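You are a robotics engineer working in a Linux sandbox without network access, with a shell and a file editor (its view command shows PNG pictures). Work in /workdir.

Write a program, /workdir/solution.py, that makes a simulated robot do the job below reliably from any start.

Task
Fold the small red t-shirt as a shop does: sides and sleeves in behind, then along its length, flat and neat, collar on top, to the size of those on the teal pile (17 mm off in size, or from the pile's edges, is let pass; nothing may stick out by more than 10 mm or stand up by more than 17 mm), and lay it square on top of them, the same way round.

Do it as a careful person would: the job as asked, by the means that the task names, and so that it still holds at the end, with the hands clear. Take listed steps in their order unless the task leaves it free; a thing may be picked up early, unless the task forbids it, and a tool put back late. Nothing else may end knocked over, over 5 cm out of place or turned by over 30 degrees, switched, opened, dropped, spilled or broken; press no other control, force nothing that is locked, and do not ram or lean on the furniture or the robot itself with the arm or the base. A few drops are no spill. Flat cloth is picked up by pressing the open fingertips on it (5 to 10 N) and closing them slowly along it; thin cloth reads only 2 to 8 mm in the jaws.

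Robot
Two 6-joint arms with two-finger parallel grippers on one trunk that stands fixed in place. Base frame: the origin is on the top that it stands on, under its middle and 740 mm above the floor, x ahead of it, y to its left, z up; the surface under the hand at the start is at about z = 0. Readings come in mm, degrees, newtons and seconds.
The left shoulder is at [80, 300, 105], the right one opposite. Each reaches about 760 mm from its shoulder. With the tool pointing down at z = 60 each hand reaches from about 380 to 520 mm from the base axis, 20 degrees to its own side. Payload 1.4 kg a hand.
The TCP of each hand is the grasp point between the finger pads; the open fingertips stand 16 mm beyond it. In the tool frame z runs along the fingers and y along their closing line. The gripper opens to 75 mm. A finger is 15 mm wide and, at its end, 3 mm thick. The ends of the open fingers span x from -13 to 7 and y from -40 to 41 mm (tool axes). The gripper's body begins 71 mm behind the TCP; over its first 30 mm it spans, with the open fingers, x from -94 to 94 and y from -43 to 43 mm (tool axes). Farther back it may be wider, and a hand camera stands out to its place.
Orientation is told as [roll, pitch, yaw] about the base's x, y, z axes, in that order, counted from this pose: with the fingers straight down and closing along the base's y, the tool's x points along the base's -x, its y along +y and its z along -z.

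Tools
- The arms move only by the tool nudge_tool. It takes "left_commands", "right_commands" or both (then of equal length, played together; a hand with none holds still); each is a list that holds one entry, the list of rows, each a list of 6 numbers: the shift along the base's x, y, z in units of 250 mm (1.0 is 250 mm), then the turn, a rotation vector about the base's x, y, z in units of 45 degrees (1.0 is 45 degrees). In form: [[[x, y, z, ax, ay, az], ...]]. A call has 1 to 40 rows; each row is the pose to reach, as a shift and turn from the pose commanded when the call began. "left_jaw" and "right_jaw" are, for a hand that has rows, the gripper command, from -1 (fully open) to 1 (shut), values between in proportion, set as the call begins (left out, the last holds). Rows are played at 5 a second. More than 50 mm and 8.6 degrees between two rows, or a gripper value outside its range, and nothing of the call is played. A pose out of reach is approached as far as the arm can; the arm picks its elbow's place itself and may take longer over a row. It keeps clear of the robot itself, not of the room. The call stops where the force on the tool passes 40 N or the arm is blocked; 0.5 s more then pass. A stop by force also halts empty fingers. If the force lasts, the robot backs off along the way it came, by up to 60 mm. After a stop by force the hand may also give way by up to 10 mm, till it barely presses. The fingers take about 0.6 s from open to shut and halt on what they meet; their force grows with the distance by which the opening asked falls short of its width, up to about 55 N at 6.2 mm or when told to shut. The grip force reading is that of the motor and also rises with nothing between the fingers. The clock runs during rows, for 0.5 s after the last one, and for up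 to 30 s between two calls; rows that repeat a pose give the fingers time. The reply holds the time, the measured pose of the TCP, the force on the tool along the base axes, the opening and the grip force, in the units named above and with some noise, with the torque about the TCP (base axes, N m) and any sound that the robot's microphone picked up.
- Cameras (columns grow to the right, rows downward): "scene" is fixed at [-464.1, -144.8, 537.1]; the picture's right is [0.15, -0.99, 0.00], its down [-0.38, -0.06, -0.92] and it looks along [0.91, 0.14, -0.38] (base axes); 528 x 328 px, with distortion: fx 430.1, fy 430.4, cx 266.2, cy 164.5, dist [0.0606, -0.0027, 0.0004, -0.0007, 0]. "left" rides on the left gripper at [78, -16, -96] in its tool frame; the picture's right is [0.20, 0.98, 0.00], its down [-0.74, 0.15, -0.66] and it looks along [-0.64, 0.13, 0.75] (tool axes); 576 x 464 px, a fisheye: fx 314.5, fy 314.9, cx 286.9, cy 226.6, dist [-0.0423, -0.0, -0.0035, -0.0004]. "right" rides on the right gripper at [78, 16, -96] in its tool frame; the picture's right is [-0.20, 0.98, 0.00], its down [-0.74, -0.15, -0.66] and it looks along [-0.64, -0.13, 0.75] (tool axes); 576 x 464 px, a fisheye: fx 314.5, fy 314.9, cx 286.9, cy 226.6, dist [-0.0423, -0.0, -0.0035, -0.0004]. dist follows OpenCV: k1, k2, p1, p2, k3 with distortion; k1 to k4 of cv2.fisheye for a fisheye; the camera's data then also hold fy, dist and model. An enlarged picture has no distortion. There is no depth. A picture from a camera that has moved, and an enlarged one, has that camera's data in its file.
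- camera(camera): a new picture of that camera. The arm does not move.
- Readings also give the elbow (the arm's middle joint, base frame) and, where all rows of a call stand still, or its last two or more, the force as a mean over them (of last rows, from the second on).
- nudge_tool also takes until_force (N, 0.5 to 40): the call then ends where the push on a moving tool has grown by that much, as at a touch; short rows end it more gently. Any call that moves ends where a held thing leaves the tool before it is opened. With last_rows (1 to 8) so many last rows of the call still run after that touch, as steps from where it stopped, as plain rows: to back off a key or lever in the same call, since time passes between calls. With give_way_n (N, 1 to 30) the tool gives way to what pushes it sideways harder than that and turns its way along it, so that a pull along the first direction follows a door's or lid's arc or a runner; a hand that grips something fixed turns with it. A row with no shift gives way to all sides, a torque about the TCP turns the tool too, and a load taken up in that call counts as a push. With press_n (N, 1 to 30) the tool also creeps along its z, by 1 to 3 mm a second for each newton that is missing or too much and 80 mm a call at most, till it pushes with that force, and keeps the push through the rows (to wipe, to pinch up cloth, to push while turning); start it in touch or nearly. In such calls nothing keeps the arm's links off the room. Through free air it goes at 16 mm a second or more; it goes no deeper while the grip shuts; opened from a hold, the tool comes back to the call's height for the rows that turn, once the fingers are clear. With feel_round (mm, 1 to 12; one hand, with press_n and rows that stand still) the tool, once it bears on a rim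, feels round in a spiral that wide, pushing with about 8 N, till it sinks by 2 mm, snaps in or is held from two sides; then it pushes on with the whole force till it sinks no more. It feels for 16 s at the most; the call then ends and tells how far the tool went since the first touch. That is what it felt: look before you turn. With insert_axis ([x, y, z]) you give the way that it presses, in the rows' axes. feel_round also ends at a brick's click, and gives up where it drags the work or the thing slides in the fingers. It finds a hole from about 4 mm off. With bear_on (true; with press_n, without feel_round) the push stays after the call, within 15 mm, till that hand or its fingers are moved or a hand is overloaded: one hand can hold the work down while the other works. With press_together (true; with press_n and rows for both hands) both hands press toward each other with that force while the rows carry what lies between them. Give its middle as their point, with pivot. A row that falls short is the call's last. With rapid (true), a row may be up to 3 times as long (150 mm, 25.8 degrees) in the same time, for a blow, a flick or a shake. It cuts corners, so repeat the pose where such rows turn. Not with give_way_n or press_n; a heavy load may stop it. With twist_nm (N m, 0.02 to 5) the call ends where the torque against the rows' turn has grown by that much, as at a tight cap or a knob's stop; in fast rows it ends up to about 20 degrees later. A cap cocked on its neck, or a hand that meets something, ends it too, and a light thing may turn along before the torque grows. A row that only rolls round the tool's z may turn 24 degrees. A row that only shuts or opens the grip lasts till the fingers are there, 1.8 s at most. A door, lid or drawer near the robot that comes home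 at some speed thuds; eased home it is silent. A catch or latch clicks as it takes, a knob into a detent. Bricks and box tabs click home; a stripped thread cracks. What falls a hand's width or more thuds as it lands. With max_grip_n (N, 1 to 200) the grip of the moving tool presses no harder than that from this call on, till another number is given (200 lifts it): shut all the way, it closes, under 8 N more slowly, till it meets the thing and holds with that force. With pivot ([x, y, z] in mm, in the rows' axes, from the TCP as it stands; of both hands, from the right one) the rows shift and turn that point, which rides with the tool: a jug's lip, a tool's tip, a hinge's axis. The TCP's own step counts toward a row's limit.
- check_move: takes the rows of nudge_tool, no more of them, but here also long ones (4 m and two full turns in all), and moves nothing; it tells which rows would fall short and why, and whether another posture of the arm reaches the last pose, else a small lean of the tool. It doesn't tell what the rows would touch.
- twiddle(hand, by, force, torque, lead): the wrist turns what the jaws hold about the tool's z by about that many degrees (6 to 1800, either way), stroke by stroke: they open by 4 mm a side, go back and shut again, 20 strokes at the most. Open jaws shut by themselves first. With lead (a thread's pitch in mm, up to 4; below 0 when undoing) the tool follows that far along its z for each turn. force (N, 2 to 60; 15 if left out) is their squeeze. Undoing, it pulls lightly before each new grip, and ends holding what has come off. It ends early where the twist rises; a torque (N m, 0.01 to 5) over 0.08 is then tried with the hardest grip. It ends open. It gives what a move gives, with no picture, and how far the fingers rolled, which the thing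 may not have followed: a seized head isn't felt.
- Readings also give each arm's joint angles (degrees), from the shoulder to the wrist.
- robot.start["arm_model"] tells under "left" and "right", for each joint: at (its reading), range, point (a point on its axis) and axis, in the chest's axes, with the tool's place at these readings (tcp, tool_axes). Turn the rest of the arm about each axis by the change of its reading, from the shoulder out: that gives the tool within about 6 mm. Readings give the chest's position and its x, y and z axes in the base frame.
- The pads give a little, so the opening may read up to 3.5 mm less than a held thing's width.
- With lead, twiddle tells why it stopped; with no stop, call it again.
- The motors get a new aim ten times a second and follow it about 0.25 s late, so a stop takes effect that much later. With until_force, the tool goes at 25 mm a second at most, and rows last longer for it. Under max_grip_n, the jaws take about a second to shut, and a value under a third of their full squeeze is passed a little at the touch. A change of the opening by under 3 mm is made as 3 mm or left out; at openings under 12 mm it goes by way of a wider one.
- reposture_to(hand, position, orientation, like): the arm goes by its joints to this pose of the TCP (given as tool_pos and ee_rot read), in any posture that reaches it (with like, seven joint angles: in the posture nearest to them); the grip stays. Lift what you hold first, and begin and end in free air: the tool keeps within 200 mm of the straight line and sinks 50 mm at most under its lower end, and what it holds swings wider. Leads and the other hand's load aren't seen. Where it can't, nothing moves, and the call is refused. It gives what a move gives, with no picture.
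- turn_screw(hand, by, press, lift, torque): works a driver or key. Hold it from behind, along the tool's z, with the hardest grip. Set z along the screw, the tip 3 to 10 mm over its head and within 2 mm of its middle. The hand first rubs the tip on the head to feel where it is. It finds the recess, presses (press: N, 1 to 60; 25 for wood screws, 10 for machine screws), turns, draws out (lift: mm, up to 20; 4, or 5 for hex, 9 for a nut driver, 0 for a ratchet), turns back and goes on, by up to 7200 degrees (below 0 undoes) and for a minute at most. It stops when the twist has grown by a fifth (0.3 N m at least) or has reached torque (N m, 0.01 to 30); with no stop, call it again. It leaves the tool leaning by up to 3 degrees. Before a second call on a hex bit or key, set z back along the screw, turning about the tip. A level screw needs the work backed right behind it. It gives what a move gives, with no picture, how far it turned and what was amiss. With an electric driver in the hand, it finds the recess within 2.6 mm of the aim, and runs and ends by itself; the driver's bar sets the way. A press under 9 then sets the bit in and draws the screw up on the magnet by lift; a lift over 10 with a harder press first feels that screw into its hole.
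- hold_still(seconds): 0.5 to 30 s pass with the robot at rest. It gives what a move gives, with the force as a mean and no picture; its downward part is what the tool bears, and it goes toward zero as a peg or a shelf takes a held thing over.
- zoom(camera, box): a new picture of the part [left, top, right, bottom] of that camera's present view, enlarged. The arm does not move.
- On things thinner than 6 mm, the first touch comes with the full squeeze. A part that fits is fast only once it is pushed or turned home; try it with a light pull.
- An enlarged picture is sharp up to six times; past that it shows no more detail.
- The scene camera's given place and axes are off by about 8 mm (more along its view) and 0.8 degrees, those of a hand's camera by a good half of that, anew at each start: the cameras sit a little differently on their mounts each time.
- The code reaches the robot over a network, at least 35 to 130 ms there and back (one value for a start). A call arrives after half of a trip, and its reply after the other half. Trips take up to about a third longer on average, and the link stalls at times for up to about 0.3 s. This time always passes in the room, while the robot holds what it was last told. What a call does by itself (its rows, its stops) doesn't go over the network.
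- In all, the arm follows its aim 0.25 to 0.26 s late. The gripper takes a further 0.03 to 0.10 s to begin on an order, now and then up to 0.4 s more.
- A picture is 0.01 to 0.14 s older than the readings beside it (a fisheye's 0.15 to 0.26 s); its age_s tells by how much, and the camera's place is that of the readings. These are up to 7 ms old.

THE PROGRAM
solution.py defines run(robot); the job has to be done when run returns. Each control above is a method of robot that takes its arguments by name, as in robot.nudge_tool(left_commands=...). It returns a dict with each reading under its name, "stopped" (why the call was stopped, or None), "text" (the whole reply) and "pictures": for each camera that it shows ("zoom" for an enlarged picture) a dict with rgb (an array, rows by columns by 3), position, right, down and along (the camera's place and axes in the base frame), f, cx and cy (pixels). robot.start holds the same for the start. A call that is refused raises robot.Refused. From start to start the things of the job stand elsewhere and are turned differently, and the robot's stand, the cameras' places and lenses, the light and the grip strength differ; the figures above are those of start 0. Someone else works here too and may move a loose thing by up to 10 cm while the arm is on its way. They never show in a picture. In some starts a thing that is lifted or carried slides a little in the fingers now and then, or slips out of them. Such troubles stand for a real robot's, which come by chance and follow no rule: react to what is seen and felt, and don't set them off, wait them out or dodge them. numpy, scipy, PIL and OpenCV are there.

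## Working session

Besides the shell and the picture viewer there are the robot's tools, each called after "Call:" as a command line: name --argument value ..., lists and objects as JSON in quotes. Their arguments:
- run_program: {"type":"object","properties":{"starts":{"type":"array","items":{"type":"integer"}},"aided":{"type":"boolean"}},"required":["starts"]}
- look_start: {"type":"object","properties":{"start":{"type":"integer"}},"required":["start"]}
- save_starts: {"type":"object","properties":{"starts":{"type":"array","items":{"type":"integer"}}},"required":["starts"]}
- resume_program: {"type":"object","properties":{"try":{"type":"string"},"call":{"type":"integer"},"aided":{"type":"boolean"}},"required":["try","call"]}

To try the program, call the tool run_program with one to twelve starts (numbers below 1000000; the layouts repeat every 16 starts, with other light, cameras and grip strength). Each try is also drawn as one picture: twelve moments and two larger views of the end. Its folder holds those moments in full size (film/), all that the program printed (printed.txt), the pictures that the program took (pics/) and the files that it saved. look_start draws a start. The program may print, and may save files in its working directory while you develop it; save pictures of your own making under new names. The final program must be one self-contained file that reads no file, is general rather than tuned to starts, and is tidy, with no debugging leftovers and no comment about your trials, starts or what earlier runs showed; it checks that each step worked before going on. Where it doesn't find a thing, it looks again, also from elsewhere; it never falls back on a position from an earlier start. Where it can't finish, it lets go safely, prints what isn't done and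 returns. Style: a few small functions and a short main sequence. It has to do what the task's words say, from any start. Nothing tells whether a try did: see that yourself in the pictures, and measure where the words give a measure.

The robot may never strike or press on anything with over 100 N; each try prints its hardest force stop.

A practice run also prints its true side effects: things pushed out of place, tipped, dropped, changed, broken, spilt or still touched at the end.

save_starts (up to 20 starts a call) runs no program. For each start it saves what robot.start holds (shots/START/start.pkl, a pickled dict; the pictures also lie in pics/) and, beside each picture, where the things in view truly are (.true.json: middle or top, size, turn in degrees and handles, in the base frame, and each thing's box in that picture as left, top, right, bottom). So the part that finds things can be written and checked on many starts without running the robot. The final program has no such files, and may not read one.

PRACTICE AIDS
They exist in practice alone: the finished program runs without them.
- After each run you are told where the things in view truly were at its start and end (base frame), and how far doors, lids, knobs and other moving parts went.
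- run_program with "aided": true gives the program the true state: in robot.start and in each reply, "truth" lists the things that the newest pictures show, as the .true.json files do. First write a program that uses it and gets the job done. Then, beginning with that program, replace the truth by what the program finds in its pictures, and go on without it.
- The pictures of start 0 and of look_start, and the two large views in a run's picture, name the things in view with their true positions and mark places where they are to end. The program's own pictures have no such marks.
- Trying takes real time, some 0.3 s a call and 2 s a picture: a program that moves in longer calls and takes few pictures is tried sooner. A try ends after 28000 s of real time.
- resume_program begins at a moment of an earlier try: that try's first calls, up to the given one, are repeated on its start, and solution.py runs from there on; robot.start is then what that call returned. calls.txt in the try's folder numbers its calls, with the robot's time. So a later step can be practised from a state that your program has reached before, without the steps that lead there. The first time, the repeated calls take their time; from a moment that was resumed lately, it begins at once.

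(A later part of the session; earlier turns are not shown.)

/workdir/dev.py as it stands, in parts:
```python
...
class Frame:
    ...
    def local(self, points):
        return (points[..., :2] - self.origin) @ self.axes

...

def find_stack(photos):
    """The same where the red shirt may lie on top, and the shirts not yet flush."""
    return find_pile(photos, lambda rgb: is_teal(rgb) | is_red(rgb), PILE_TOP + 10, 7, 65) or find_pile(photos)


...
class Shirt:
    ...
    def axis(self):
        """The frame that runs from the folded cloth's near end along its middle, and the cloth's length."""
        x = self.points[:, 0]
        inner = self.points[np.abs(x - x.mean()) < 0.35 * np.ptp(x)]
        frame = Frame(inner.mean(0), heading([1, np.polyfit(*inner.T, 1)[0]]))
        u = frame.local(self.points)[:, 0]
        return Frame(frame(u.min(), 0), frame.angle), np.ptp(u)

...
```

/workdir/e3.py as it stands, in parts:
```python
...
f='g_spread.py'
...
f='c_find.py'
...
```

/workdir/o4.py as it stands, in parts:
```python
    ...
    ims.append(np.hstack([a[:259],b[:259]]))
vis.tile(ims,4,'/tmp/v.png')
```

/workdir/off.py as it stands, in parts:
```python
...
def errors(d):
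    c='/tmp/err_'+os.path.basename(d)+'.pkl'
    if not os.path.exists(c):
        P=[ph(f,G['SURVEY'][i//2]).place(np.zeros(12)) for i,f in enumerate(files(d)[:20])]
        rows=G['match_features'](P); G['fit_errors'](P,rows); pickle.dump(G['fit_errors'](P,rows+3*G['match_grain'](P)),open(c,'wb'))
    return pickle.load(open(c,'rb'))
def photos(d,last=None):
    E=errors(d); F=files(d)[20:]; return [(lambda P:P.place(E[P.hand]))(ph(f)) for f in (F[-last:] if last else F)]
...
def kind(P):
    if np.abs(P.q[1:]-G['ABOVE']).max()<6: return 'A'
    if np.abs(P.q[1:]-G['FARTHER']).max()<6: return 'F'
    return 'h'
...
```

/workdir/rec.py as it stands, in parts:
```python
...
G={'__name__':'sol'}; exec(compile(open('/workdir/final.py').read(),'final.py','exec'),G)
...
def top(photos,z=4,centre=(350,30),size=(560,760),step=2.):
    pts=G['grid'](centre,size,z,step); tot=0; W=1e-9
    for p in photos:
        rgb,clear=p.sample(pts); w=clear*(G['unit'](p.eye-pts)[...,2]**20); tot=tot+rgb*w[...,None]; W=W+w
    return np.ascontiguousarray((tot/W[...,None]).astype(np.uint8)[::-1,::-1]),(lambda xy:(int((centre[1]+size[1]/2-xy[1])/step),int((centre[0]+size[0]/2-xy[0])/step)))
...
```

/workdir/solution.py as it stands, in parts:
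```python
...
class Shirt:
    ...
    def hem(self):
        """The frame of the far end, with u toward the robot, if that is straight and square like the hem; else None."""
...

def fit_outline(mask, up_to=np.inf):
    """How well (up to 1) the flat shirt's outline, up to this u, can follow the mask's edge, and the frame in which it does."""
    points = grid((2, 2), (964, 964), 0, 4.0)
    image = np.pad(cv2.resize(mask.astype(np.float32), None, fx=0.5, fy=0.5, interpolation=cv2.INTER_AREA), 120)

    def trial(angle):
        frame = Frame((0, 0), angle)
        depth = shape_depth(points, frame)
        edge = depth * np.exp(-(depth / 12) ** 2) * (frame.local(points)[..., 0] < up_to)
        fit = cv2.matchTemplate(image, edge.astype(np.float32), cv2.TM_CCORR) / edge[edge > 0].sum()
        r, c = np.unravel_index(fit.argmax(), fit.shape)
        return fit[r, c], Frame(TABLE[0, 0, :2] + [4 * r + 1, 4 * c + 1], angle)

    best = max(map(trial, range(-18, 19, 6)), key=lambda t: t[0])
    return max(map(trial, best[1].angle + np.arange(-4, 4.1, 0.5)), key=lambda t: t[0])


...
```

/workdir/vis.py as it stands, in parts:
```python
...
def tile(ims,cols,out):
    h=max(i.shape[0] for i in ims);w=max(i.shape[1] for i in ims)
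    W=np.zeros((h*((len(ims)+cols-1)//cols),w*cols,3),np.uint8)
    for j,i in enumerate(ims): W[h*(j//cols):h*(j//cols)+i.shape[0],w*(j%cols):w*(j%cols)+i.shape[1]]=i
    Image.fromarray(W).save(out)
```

Call:
run_program --starts '[144,145,146,147,148,149,151,153,154,156,157,158]'

```text
start 144: the program ran to its end; ended at 946 s after 575 calls; force stops 0; side effects: none; picture: runs/040_start144/film.png
truly, at the start (base frame, mm): small red t-shirt middle [280.0, -151.0, 43.0], its own corners (two of the hem, then the upper outer ends) [[295.0, -118.0, 8.0], [293.0, -178.0, 7.0], [319.0, -238.0, 7.0], [232.0, -107.0, 7.0]], the middle of its top edge [279.0, -184.0, 59.0], 17% lying open; shallow washing basket middle [285.0, -160.0, 28.0], turned 98.0 degrees; folded teal t-shirt middle [255.0, 566.0, 31.0], turned 121.0 degrees; folded teal t-shirt middle [253.0, 577.0, 10.0], turned 118.0 degrees
truly, at the end (base frame, mm): small red t-shirt middle [269.0, 581.0, 54.0], its own corners (two of the hem, then the upper outer ends) [[176.0, 548.0, 47.0], [189.0, 577.0, 50.0], [243.0, 571.0, 54.0], [229.0, 577.0, 51.0]], the middle of its top edge [166.0, 533.0, 49.0], 28% lying open; folded teal t-shirt middle [260.0, 570.0, 31.0], turned 107.0 degrees; folded teal t-shirt middle [259.0, 568.0, 10.0], turned 106.0 degrees; shallow washing basket middle [276.0, -157.0, 28.0], turned 101.0 degrees

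start 145: the program ran to its end; ended at 1079 s after 629 calls; force stops 0; side effects: none; picture: runs/040_start145/film.png
truly, at the start (base frame, mm): small red t-shirt middle [274.0, -257.0, 43.0], its own corners (two of the hem, then the upper outer ends) [[289.0, -225.0, 8.0], [288.0, -284.0, 7.0], [314.0, -344.0, 7.0], [226.0, -214.0, 7.0]], the middle of its top edge [274.0, -291.0, 59.0], 16% lying open; folded teal t-shirt middle [290.0, 379.0, 31.0], turned 61.0 degrees; shallow washing basket middle [279.0, -267.0, 28.0], turned 99.0 degrees; folded teal t-shirt middle [297.0, 381.0, 10.0], turned 59.0 degrees
truly, at the end (base frame, mm): small red t-shirt middle [285.0, 380.0, 55.0], its own corners (two of the hem, then the upper outer ends) [[199.0, 382.0, 45.0], [203.0, 432.0, 51.0], [266.0, 344.0, 61.0], [304.0, 395.0, 48.0]], the middle of its top edge [183.0, 405.0, 46.0], 26% lying open; folded teal t-shirt middle [281.0, 376.0, 31.0], turned 77.0 degrees; folded teal t-shirt middle [280.0, 383.0, 10.0], turned 77.0 degrees; shallow washing basket middle [268.0, -269.0, 28.0], turned 100.0 degrees
STOP 938 ['go', 'push_pile', 'square_up', 'return_pile', 'run'] [[543.0, 182.0, 15.0]] stopped in row 2 (left hand): the arm was blocked (hand on s

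start 146: the program ran to its end; ended at 1136 s after 661 calls; force stops 0; side effects: none; picture: runs/040_start146/film.png
truly, at the start (base frame, mm): small red t-shirt middle [303.0, -112.0, 43.0], its own corners (two of the hem, then the upper outer ends) [[319.0, -81.0, 8.0], [315.0, -140.0, 7.0], [339.0, -201.0, 7.0], [256.0, -67.0, 7.0]], the middle of its top edge [301.0, -146.0, 59.0], 16% lying open; shallow washing basket middle [307.0, -122.0, 28.0], turned 96.0 degrees; folded teal t-shirt middle [254.0, 532.0, 31.0], turned 107.0 degrees; folded teal t-shirt middle [252.0, 536.0, 10.0], turned 104.0 degrees
truly, at the end (base frame, mm): small red t-shirt middle [271.0, 552.0, 53.0], its own corners (two of the hem, then the upper outer ends) [[194.0, 515.0, 48.0], [179.0, 547.0, 55.0], [253.0, 499.0, 58.0], [233.0, 584.0, 50.0]], the middle of its top edge [165.0, 526.0, 45.0], 27% lying open; folded teal t-shirt middle [269.0, 532.0, 31.0], turned 105.0 degrees; folded teal t-shirt middle [265.0, 529.0, 10.0], turned 105.0 degrees

start 147: the program ran to its end; ended at 1220 s after 538 calls; force stops 0; side effects: none; picture: runs/040_start147/film.png
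truly, at the start (base frame, mm): small red t-shirt middle [306.0, -200.0, 43.0], its own corners (two of the hem, then the upper outer ends) [[335.0, -179.0, 8.0], [305.0, -231.0, 7.0], [299.0, -295.0, 7.0], [285.0, -138.0, 7.0]], the middle of its top edge [290.0, -229.0, 59.0], 17% lying open; shallow washing basket middle [306.0, -211.0, 28.0], turned 70.0 degrees; folded teal t-shirt middle [376.0, 454.0, 31.0], turned 78.0 degrees; folded teal t-shirt middle [379.0, 466.0, 10.0], turned 76.0 degrees
truly, at the end (base frame, mm): small red t-shirt middle [404.0, 7.0, 19.0], its own corners (two of the hem, then the upper outer ends) [[443.0, 2.0, 11.0], [424.0, -158.0, 6.0], [324.0, -58.0, 7.0], [408.0, 215.0, 2.0]], the middle of its top edge [398.0, 69.0, 3.0], 32% lying open; folded teal t-shirt middle [376.0, 454.0, 31.0], turned 78.0 degrees; folded teal t-shirt middle [379.0, 466.0, 10.0], turned 76.0 degrees; shallow washing basket middle [301.0, -201.0, 28.0], turned 73.0 degrees
Spreading goes on after a mishap: stopped in row 8 (left hand): the held thing left the tool; the commanded pose is now the measured one
Spreading goes on after a mishap: the arms would meet
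The shirt does not lie neatly folded on the pile: the shirt would not lie flat

start 148: the program ran to its end; ended at 1447 s after 838 calls; force stops 0; side effects: none; picture: runs/040_start148/film.png
truly, at the start (base frame, mm): small red t-shirt middle [298.0, -172.0, 43.0], its own corners (two of the hem, then the upper outer ends) [[300.0, -136.0, 8.0], [321.0, -192.0, 7.0], [368.0, -238.0, 7.0], [237.0, -150.0, 7.0]], the middle of its top edge [311.0, -203.0, 59.0], 16% lying open; shallow washing basket middle [307.0, -179.0, 28.0], turned 121.0 degrees; folded teal t-shirt middle [213.0, 532.0, 31.0], turned 66.0 degrees; folded teal t-shirt middle [219.0, 534.0, 10.0], turned 63.0 degrees
truly, at the end (base frame, mm): small red t-shirt middle [221.0, 525.0, 55.0], its own corners (two of the hem, then the upper outer ends) [[155.0, 533.0, 50.0], [159.0, 552.0, 49.0], [178.0, 497.0, 59.0], [216.0, 591.0, 51.0]], the middle of its top edge [123.0, 538.0, 45.0], 25% lying open; folded teal t-shirt middle [210.0, 524.0, 31.0], turned 81.0 degrees; folded teal t-shirt middle [208.0, 533.0, 10.0], turned 80.0 degrees; shallow washing basket middle [293.0, -175.0, 28.0], turned 125.0 degrees
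Folding failed: the cloth slipped from the right hand

start 149: the program ran to its end; ended at 935 s after 572 calls; force stops 0; side effects: none; picture: runs/040_start149/film.png
truly, at the start (base frame, mm): small red t-shirt middle [365.0, -115.0, 42.0], its own corners (two of the hem, then the upper outer ends) [[370.0, -79.0, 8.0], [387.0, -137.0, 7.0], [428.0, -186.0, 7.0], [306.0, -87.0, 7.0]], the middle of its top edge [375.0, -147.0, 59.0], 16% lying open; shallow washing basket middle [373.0, -122.0, 28.0], turned 116.0 degrees; folded teal t-shirt middle [317.0, 529.0, 31.0], turned 87.0 degrees; folded teal t-shirt middle [319.0, 540.0, 10.0], turned 85.0 degrees
truly, at the end (base frame, mm): small red t-shirt middle [332.0, 532.0, 55.0], its own corners (two of the hem, then the upper outer ends) [[237.0, 485.0, 47.0], [237.0, 532.0, 56.0], [323.0, 483.0, 64.0], [342.0, 511.0, 46.0]], the middle of its top edge [227.0, 529.0, 51.0], 26% lying open; folded teal t-shirt middle [326.0, 528.0, 31.0], turned 99.0 degrees; folded teal t-shirt middle [320.0, 522.0, 10.0], turned 98.0 degrees

start 151: the program ran to its end; ended at 1398 s after 630 calls; force stops 0; side effects: none; picture: runs/040_start151/film.png
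truly, at the start (base frame, mm): small red t-shirt middle [333.0, -99.0, 43.0], its own corners (two of the hem, then the upper outer ends) [[338.0, -63.0, 8.0], [355.0, -120.0, 7.0], [398.0, -169.0, 7.0], [274.0, -72.0, 7.0]], the middle of its top edge [344.0, -130.0, 59.0], 17% lying open; shallow washing basket middle [341.0, -106.0, 28.0], turned 116.0 degrees; folded teal t-shirt middle [229.0, 484.0, 31.0], turned 73.0 degrees; folded teal t-shirt middle [234.0, 491.0, 10.0], turned 70.0 degrees
truly, at the end (base frame, mm): small red t-shirt middle [284.0, 61.0, 15.0], its own corners (two of the hem, then the upper outer ends) [[309.0, 199.0, 12.0], [139.0, 179.0, 13.0], [237.0, -22.0, 41.0], [514.0, -22.0, 5.0]], the middle of its top edge [338.0, 45.0, 6.0], 39% lying open; folded teal t-shirt middle [229.0, 484.0, 31.0], turned 73.0 degrees; folded teal t-shirt middle [234.0, 491.0, 10.0], turned 70.0 degrees
Spreading goes on after a mishap: the cloth slipped from the right hand
Spreading goes on after a mishap: the cloth slipped from the right hand
Spreading goes on after a mishap: the cloth slipped from the right hand
The shirt does not lie neatly folded on the pile: the shirt would not lie flat

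start 153: the program ran to its end; ended at 1319 s after 741 calls; force stops 0; side effects: none; picture: runs/040_start153/film.png
truly, at the start (base frame, mm): small red t-shirt middle [389.0, -157.0, 43.0], its own corners (two of the hem, then the upper outer ends) [[412.0, -130.0, 8.0], [395.0, -187.0, 7.0], [404.0, -251.0, 7.0], [354.0, -102.0, 7.0]], the middle of its top edge [380.0, -189.0, 59.0], 17% lying open; shallow washing basket middle [391.0, -168.0, 28.0], turned 83.0 degrees; folded teal t-shirt middle [293.0, 492.0, 31.0], turned 64.0 degrees; folded teal t-shirt middle [300.0, 494.0, 10.0], turned 61.0 degrees
truly, at the end (base frame, mm): small red t-shirt middle [293.0, 480.0, 54.0], its own corners (two of the hem, then the upper outer ends) [[210.0, 487.0, 48.0], [241.0, 498.0, 46.0], [258.0, 452.0, 54.0], [303.0, 534.0, 51.0]], the middle of its top edge [173.0, 486.0, 43.0], 27% lying open; folded teal t-shirt middle [288.0, 481.0, 31.0], turned 81.0 degrees; folded teal t-shirt middle [286.0, 489.0, 10.0], turned 80.0 degrees; shallow washing basket middle [383.0, -162.0, 28.0], turned 86.0 degrees
Spreading goes on after a mishap: stopped in row 1 (left hand): the held thing left the tool; the commanded pose is now the measured one

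start 154: the program ran to its end; ended at 868 s after 526 calls; force stops 0; side effects: none; picture: runs/040_start154/film.png
truly, at the start (base frame, mm): small red t-shirt middle [350.0, -124.0, 43.0], its own corners (two of the hem, then the upper outer ends) [[372.0, -95.0, 8.0], [359.0, -153.0, 7.0], [373.0, -216.0, 7.0], [311.0, -72.0, 7.0]], the middle of its top edge [344.0, -156.0, 59.0], 17% lying open; shallow washing basket middle [354.0, -134.0, 28.0], turned 88.0 degrees; folded teal t-shirt middle [366.0, 503.0, 31.0], turned 85.0 degrees; folded teal t-shirt middle [368.0, 516.0, 10.0], turned 83.0 degrees
truly, at the end (base frame, mm): small red t-shirt middle [375.0, 506.0, 54.0], its own corners (two of the hem, then the upper outer ends) [[289.0, 486.0, 48.0], [287.0, 517.0, 50.0], [365.0, 464.0, 65.0], [330.0, 454.0, 58.0]], the middle of its top edge [267.0, 487.0, 46.0], 26% lying open; folded teal t-shirt middle [366.0, 504.0, 31.0], turned 98.0 degrees; folded teal t-shirt middle [364.0, 500.0, 10.0], turned 97.0 degrees; shallow washing basket middle [352.0, -125.0, 28.0], turned 90.0 degrees

start 156: the program ran to its end; ended at 1182 s after 688 calls; force stops 0; side effects: none; picture: runs/040_start156/film.png
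truly, at the start (base frame, mm): small red t-shirt middle [346.0, -98.0, 43.0], its own corners (two of the hem, then the upper outer ends) [[362.0, -66.0, 8.0], [359.0, -126.0, 7.0], [382.0, -186.0, 7.0], [299.0, -53.0, 7.0]], the middle of its top edge [344.0, -131.0, 59.0], 16% lying open; shallow washing basket middle [350.0, -107.0, 28.0], turned 97.0 degrees; folded teal t-shirt middle [245.0, 495.0, 31.0], turned 63.0 degrees; folded teal t-shirt middle [252.0, 497.0, 10.0], turned 60.0 degrees
truly, at the end (base frame, mm): small red t-shirt middle [255.0, 492.0, 56.0], its own corners (two of the hem, then the upper outer ends) [[178.0, 521.0, 53.0], [211.0, 536.0, 50.0], [210.0, 458.0, 63.0], [213.0, 523.0, 63.0]], the middle of its top edge [150.0, 514.0, 47.0], 26% lying open; folded teal t-shirt middle [240.0, 494.0, 31.0], turned 75.0 degrees

start 157: the program ran to its end; ended at 1506 s after 847 calls; force stops 0; side effects: none; picture: runs/040_start157/film.png
truly, at the start (base frame, mm): small red t-shirt middle [347.0, -228.0, 43.0], its own corners (two of the hem, then the upper outer ends) [[378.0, -211.0, 8.0], [343.0, -259.0, 7.0], [329.0, -322.0, 7.0], [333.0, -165.0, 7.0]], the middle of its top edge [328.0, -256.0, 59.0], 17% lying open; shallow washing basket middle [346.0, -239.0, 28.0], turned 63.0 degrees; folded teal t-shirt middle [342.0, 481.0, 31.0], turned 84.0 degrees; folded teal t-shirt middle [344.0, 495.0, 10.0], turned 82.0 degrees
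truly, at the end (base frame, mm): small red t-shirt middle [344.0, 492.0, 54.0], its own corners (two of the hem, then the upper outer ends) [[257.0, 462.0, 53.0], [258.0, 507.0, 55.0], [322.0, 454.0, 61.0], [324.0, 517.0, 50.0]], the middle of its top edge [235.0, 475.0, 45.0], 27% lying open; folded teal t-shirt middle [337.0, 483.0, 31.0], turned 98.0 degrees; shallow washing basket middle [341.0, -229.0, 28.0], turned 67.0 degrees; folded teal t-shirt middle [335.0, 478.0, 10.0], turned 98.0 degrees
The shirt does not lie neatly folded on the pile: the folded shirt measures 222 by 190 mm

start 158: the program ran to its end; ended at 1504 s after 766 calls; force stops 1, the hardest at 40 N; side effects: none; picture: runs/040_start158/film.png
truly, at the start (base frame, mm): small red t-shirt middle [306.0, -117.0, 43.0], its own corners (two of the hem, then the upper outer ends) [[322.0, -85.0, 8.0], [320.0, -144.0, 7.0], [344.0, -204.0, 7.0], [258.0, -73.0, 7.0]], the middle of its top edge [305.0, -150.0, 59.0], 17% lying open; shallow washing basket middle [311.0, -126.0, 28.0], turned 98.0 degrees; folded teal t-shirt middle [344.0, 495.0, 31.0], turned 65.0 degrees; folded teal t-shirt middle [351.0, 497.0, 10.0], turned 62.0 degrees
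truly, at the end (base frame, mm): small red t-shirt middle [177.0, 106.0, 14.0], its own corners (two of the hem, then the upper outer ends) [[145.0, 45.0, 3.0], [112.0, 76.0, 5.0], [220.0, 81.0, 19.0], [123.0, 117.0, 18.0]], the middle of its top edge [104.0, 17.0, 2.0], 26% lying open; folded teal t-shirt middle [344.0, 495.0, 31.0], turned 65.0 degrees; folded teal t-shirt middle [351.0, 497.0, 10.0], turned 62.0 degrees; shallow washing basket middle [299.0, -121.0, 28.0], turned 101.0 degrees
Spreading goes on after a mishap: the fingers keep missing the cloth
STOP 629 ['pinch', 'lay_by_tips', 'better_hold', 'insist', 'spread'] [[157.0, 176.0, 25.0], [438.0, 118.0, 7.0]] stopped in row 1 (right hand): the force on the tool passed 
Spreading goes on after a mishap: the cloth slipped from the right hand
Spreading goes on after a mishap: the left arm stopped short of [315. 148. 411.]
The shirt does not lie neatly folded on the pile: the left arm stopped short of [-17. 587. 411.]
The pile is not back in its place: the pile would not move
```

```bash
cd /workdir && cp final040.py solution.py && cat > o7.py <<'EOF'
from off import *
s=sys.argv[1]; d=f'runs/040_start{s}'; P=photos(d); ims=[]; k=''.join(kind(p) for p in P)
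for i in range(len(P)-1):
    if P[i].hand=='left' and P[i+1].hand=='right' and k[i:i+2]=='AA' and abs(P[i].q[0]-3)<4 and abs(P[i+1].q[0]-3)<4:
        sh=G['Shirt'](P[i:i+2]); 
        if len(sh.points)<100: continue
        fit,fr=G['fit_outline'](sh.mask); hem=sh.hem(); b=G['fit_outline'](sh.mask,G['BODY'])[0] if fit>.43 else 0
        im,px=top(P[i:i+2],4,(340,20),(540,660),3.); cv2.putText(im,f"{s} n{P[i].n} f{fit:.2f} b{b:.2f} {'H' if hem else ''}{'P' if sh.shows_print else ''}",(2,12),0,.42,(255,255,255)); 
        if fit>.43: cv2.putText(im,f"{fr.origin[0]:.0f},{fr.origin[1]:.0f},{fr.angle:.0f}",(2,26),0,.42,(255,255,255))
        ims.append(im)
vis.tile(ims,7,f'/tmp/v{s}.png')
EOF
(python3 o7.py 147 & python3 o7.py 151; wait)
```

```text
(no output)
```

View /tmp/v147.png

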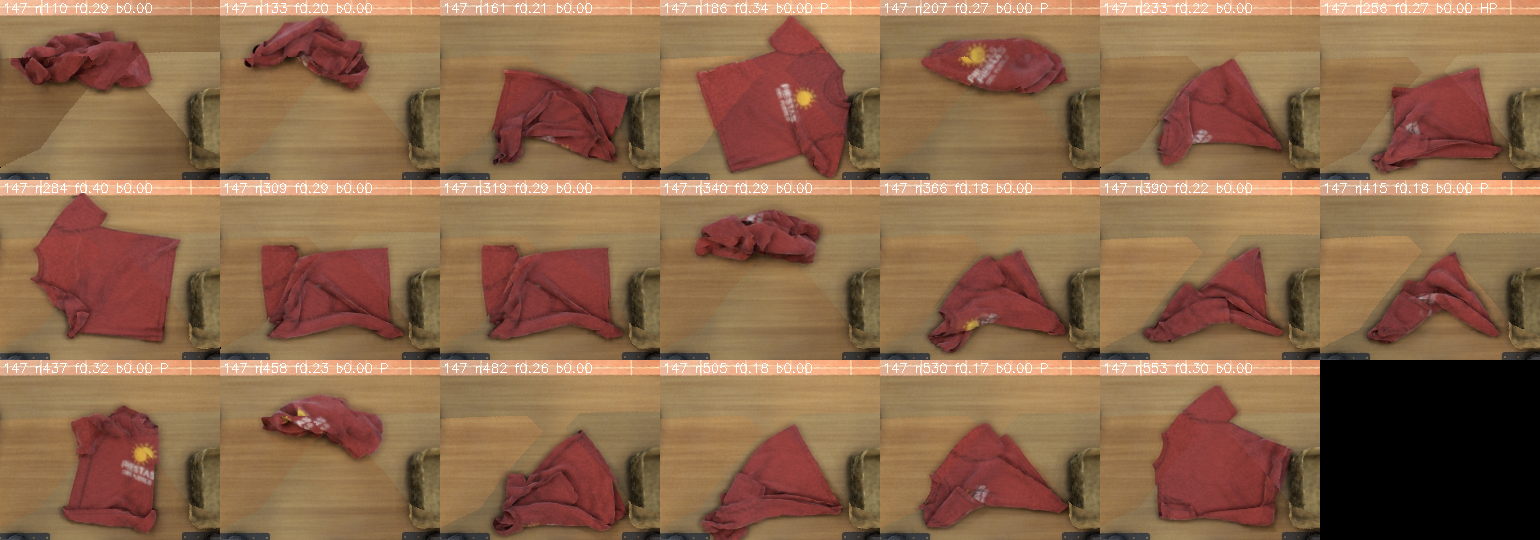

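View /tmp/v151.png

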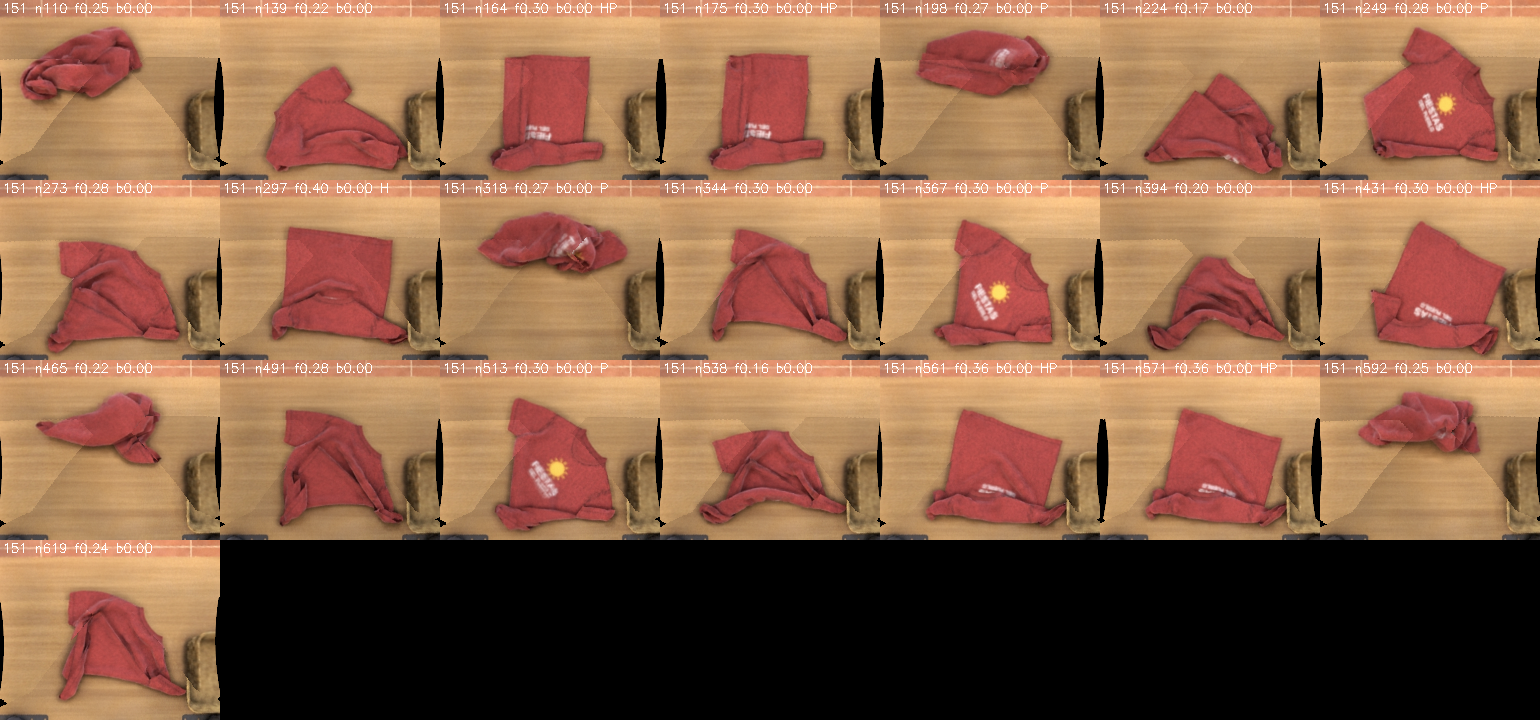

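View /workdir/runs/040_start158/film.png

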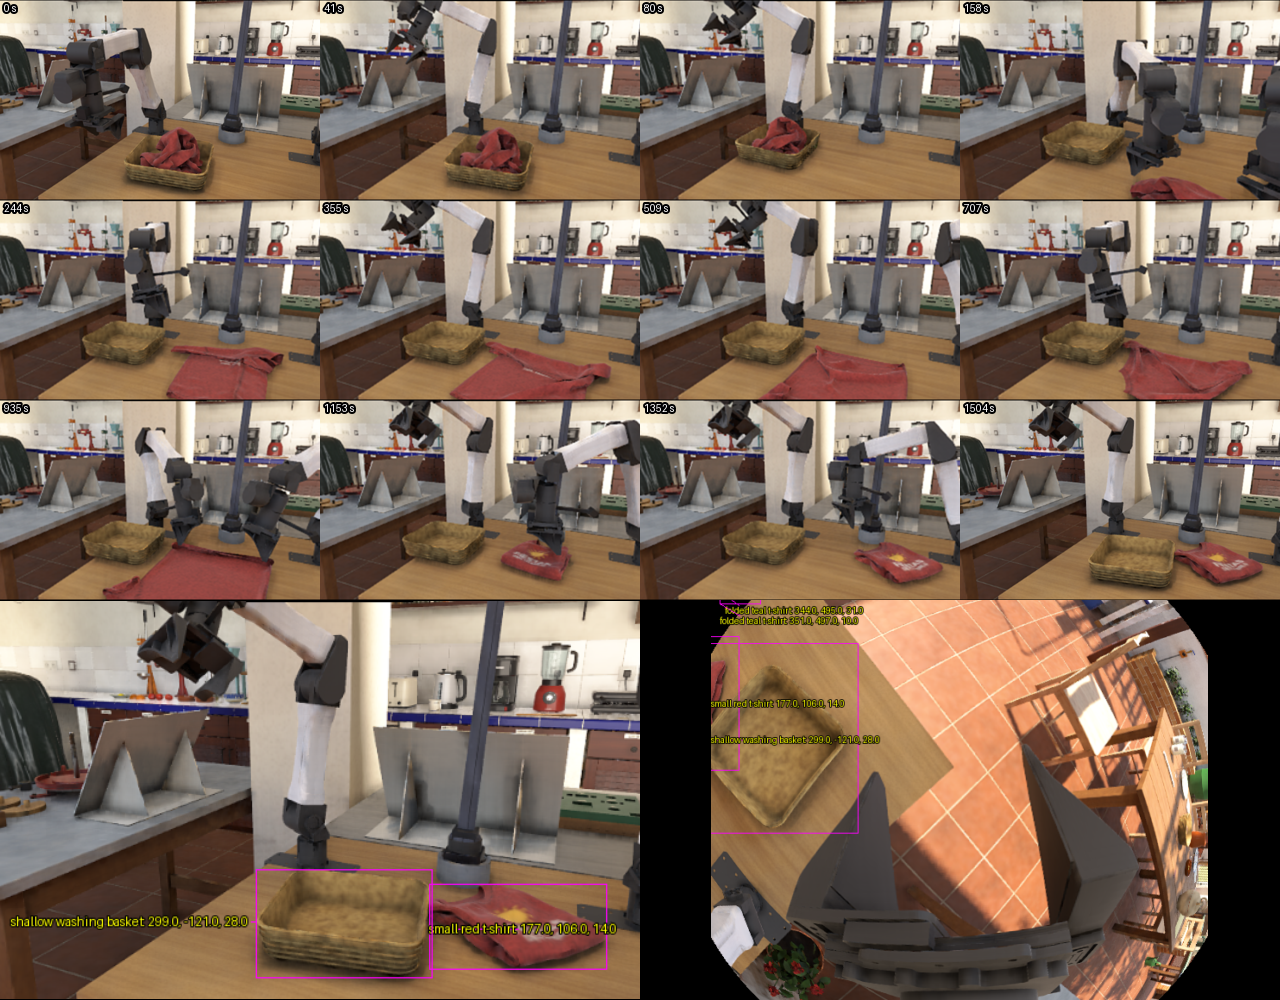

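```bash
cd /workdir && cat > o8.py <<'EOF'
from off import *
if sys.argv[1]=='a':
    d='runs/040_start158'; print(errors(d)['left'].round(1)); P=photos(d,150)
    print(*[f"{p.n}{p.hand[0]}:"+','.join(f'{x:.0f}' for x in p.q) for p in P if p.hand=='left'][-62:-22],sep='  ')
    C=[l.split() for l in open(d+'/calls.txt') if l[0].isdigit()]
    print(' '.join(f"{c[0]}:{c[1]}{'C' if c[3]=='camera' else ''}" for c in C if 1150<float(c[1])<1215))
else:
    ims=[]
    for s in (144,145,146,148,149,153,154,156,157):
        d=f'runs/040_start{s}'; P=photos(d,56); k=''.join(kind(p) for p in P); i=k.rfind('FF')+2
        L=[p for p in P[i:] if p.hand=='left']; t=L[-3:]; st=G['find_stack'](t)
        sh=G['Shirt'](P[i-6:i],56); loc=sh.axis()[0].local(sh.points); f=np.ptp(np.percentile(loc,(0.15,99.85),axis=0),axis=0)
        print(s,f.round(),round(4*len(sh.points)/f.prod(),2))
        a,px=top(P[i-6:i],56,sh.points.mean(0),(300,250),1.25); m=G['patch'](G['vote'](P[i-6:i],G['grid'](sh.points.mean(0),(300,250),56,1.25),G['is_red']))[::-1,::-1]
        cv2.drawContours(a,cv2.findContours(np.ascontiguousarray(m).astype(np.uint8),0,1)[0],-1,(0,0,255),1)
        im,px=top(t,48,st.origin,(300,290),1.25); cv2.putText(a,str(s),(2,14),0,.5,(255,255,255)); ims.append(np.hstack([a,im]))
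    vis.tile(ims,3,'/tmp/v.png')
EOF
(python3 o8.py a > /tmp/oa & python3 o8.py b; wait); cat /tmp/oa
```

```text
144 [218. 194.] 0.95
[-1.2  0.2  0.1  6.  -0.5  2.  -3.  -1.4 -3.4  0.4  0.3  0.2]
528l:2,-8,65,85,51,88  541l:2,-10,68,82,52,89  555l:3,-10,68,81,52,90  565l:4,-10,69,81,51,90  568l:12,-10,68,82,51,89  571l:4,-10,68,82,51,88  574l:-0,30,47,80,51,90  577l:13,-10,66,85,52,90  580l:4,-10,68,84,51,88  583l:-0,29,48,80,51,89  593l:3,-10,68,82,52,90  610l:12,-9,67,83,51,88  613l:3,-10,68,81,51,90  616l:0,30,47,80,51,89  632l:12,-11,69,80,51,90  635l:3,-10,67,83,51,88  638l:0,29,47,80,51,89  641l:12,-9,65,85,52,90  644l:3,-10,69,84,51,88  647l:-0,30,46,80,51,89  652l:-56,-10,68,82,52,90  654l:-31,-10,68,82,51,90  656l:-7,-10,68,81,51,89  669l:-50,-10,69,81,51,89  671l:-26,-10,68,82,52,89  673l:0,-10,68,82,51,89  682l:-27,-10,66,83,52,89  684l:-3,-10,69,81,51,89  686l:10,-10,68,82,51,89  695l:-27,-9,66,84,52,89  697l:-3,-10,68,81,51,89  699l:10,-10,69,81,51,90  706l:-20,-10,67,84,51,88  708l:4,-10,68,82,51,90  710l:10,-10,69,81,51,89  716l:-19,-9,66,84,51,88  718l:5,-10,68,82,51,90  720l:10,-10,68,81,51,89  726l:-19,-9,65,84,52,89  728l:5,-11,69,81,51,90
568:1150.5 569:1151.9 570:1152.8 571:1154.0 572:1159.7 573:1165.8 574:1167.3 575:1168.7 576:1169.7 577:1170.8 578:1176.3 579:1176.4C 580:1176.5C 581:1177.8 582:1177.9C 583:1178.0C 584:1180.2 585:1180.2C 586:1180.3C 587:1183.5 588:1183.5C 589:1183.6C 590:1185.0 591:1185.0C 592:1185.1C 593:1187.3 594:1187.3C 595:1187.4C 596:1189.9 597:1194.9 598:1197.5 599:1197.6C 600:1199.4 601:1199.4C 602:1201.2 603:1201.3C 604:1203.2 605:1206.5 606:1207.9 607:1208.8 608:1210.0 609:1211.2 610:1212.3 611:1213.5
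Traceback (most recent call last):
  File "/workdir/o8.py", line 16, in <module>
    im,px=top(t,48,st.origin,(300,290),1.25); cv2.putText(a,str(s),(2,14),0,.5,(255,255,255)); ims.append(np.hstack([a,im]))
                                                                                                          ~~~~~~~~~^^^^^^^^
    return _nx.concatenate(arrs, 1, dtype=dtype, casting=casting)
           ~~~~~~~~~~~~~~~^^^^^^^^^^^^^^^^^^^^^^^^^^^^^^^^^^^^^^^
ValueError: all the input array dimensions except for the concatenation axis must match exactly, but along dimension 0, the array at index 0 has size 241 and the array at index 1 has size 240
```

View /tmp/v.png

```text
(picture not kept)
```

```bash
cd /workdir && sed -i 's/np.hstack(\[a,im\])/np.hstack([a[:240],im[:240]])/' o8.py && python3 o8.py b; cat runs/040_start151/printed.txt runs/040_start147/printed.txt runs/040_start158/printed.txt runs/040_start145/printed.txt| cut -c1-170
```

```text
144 [218. 194.] 0.95
145 [215. 188.] 0.93
146 [218. 189.] 0.96
148 [209. 184.] 0.94
149 [212. 183.] 0.95
153 [224. 187.] 0.93
154 [215. 186.] 0.95
156 [217. 189.] 0.83
157 [222. 190.] 0.74
Spreading goes on after a mishap: the cloth slipped from the right hand
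Spreading goes on after a mishap: the cloth slipped from the right hand
Spreading goes on after a mishap: the cloth slipped from the right hand
The shirt does not lie neatly folded on the pile: the shirt would not lie flat
Spreading goes on after a mishap: stopped in row 8 (left hand): the held thing left the tool; the commanded pose is now the measured one
Spreading goes on after a mishap: the arms would meet
The shirt does not lie neatly folded on the pile: the shirt would not lie flat
Spreading goes on after a mishap: the fingers keep missing the cloth
STOP 629 ['pinch', 'lay_by_tips', 'better_hold', 'insist', 'spread'] [[157.0, 176.0, 25.0], [438.0, 118.0, 7.0]] stopped in row 1 (right hand): the force on the tool pass
Spreading goes on after a mishap: the cloth slipped from the right hand
Spreading goes on after a mishap: the left arm stopped short of [315. 148. 411.]
The shirt does not lie neatly folded on the pile: the left arm stopped short of [-17. 587. 411.]
The pile is not back in its place: the pile would not move
STOP 938 ['go', 'push_pile', 'square_up', 'return_pile', 'run'] [[543.0, 182.0, 15.0]] stopped in row 2 (left hand): the arm was blocked (hand on s
```

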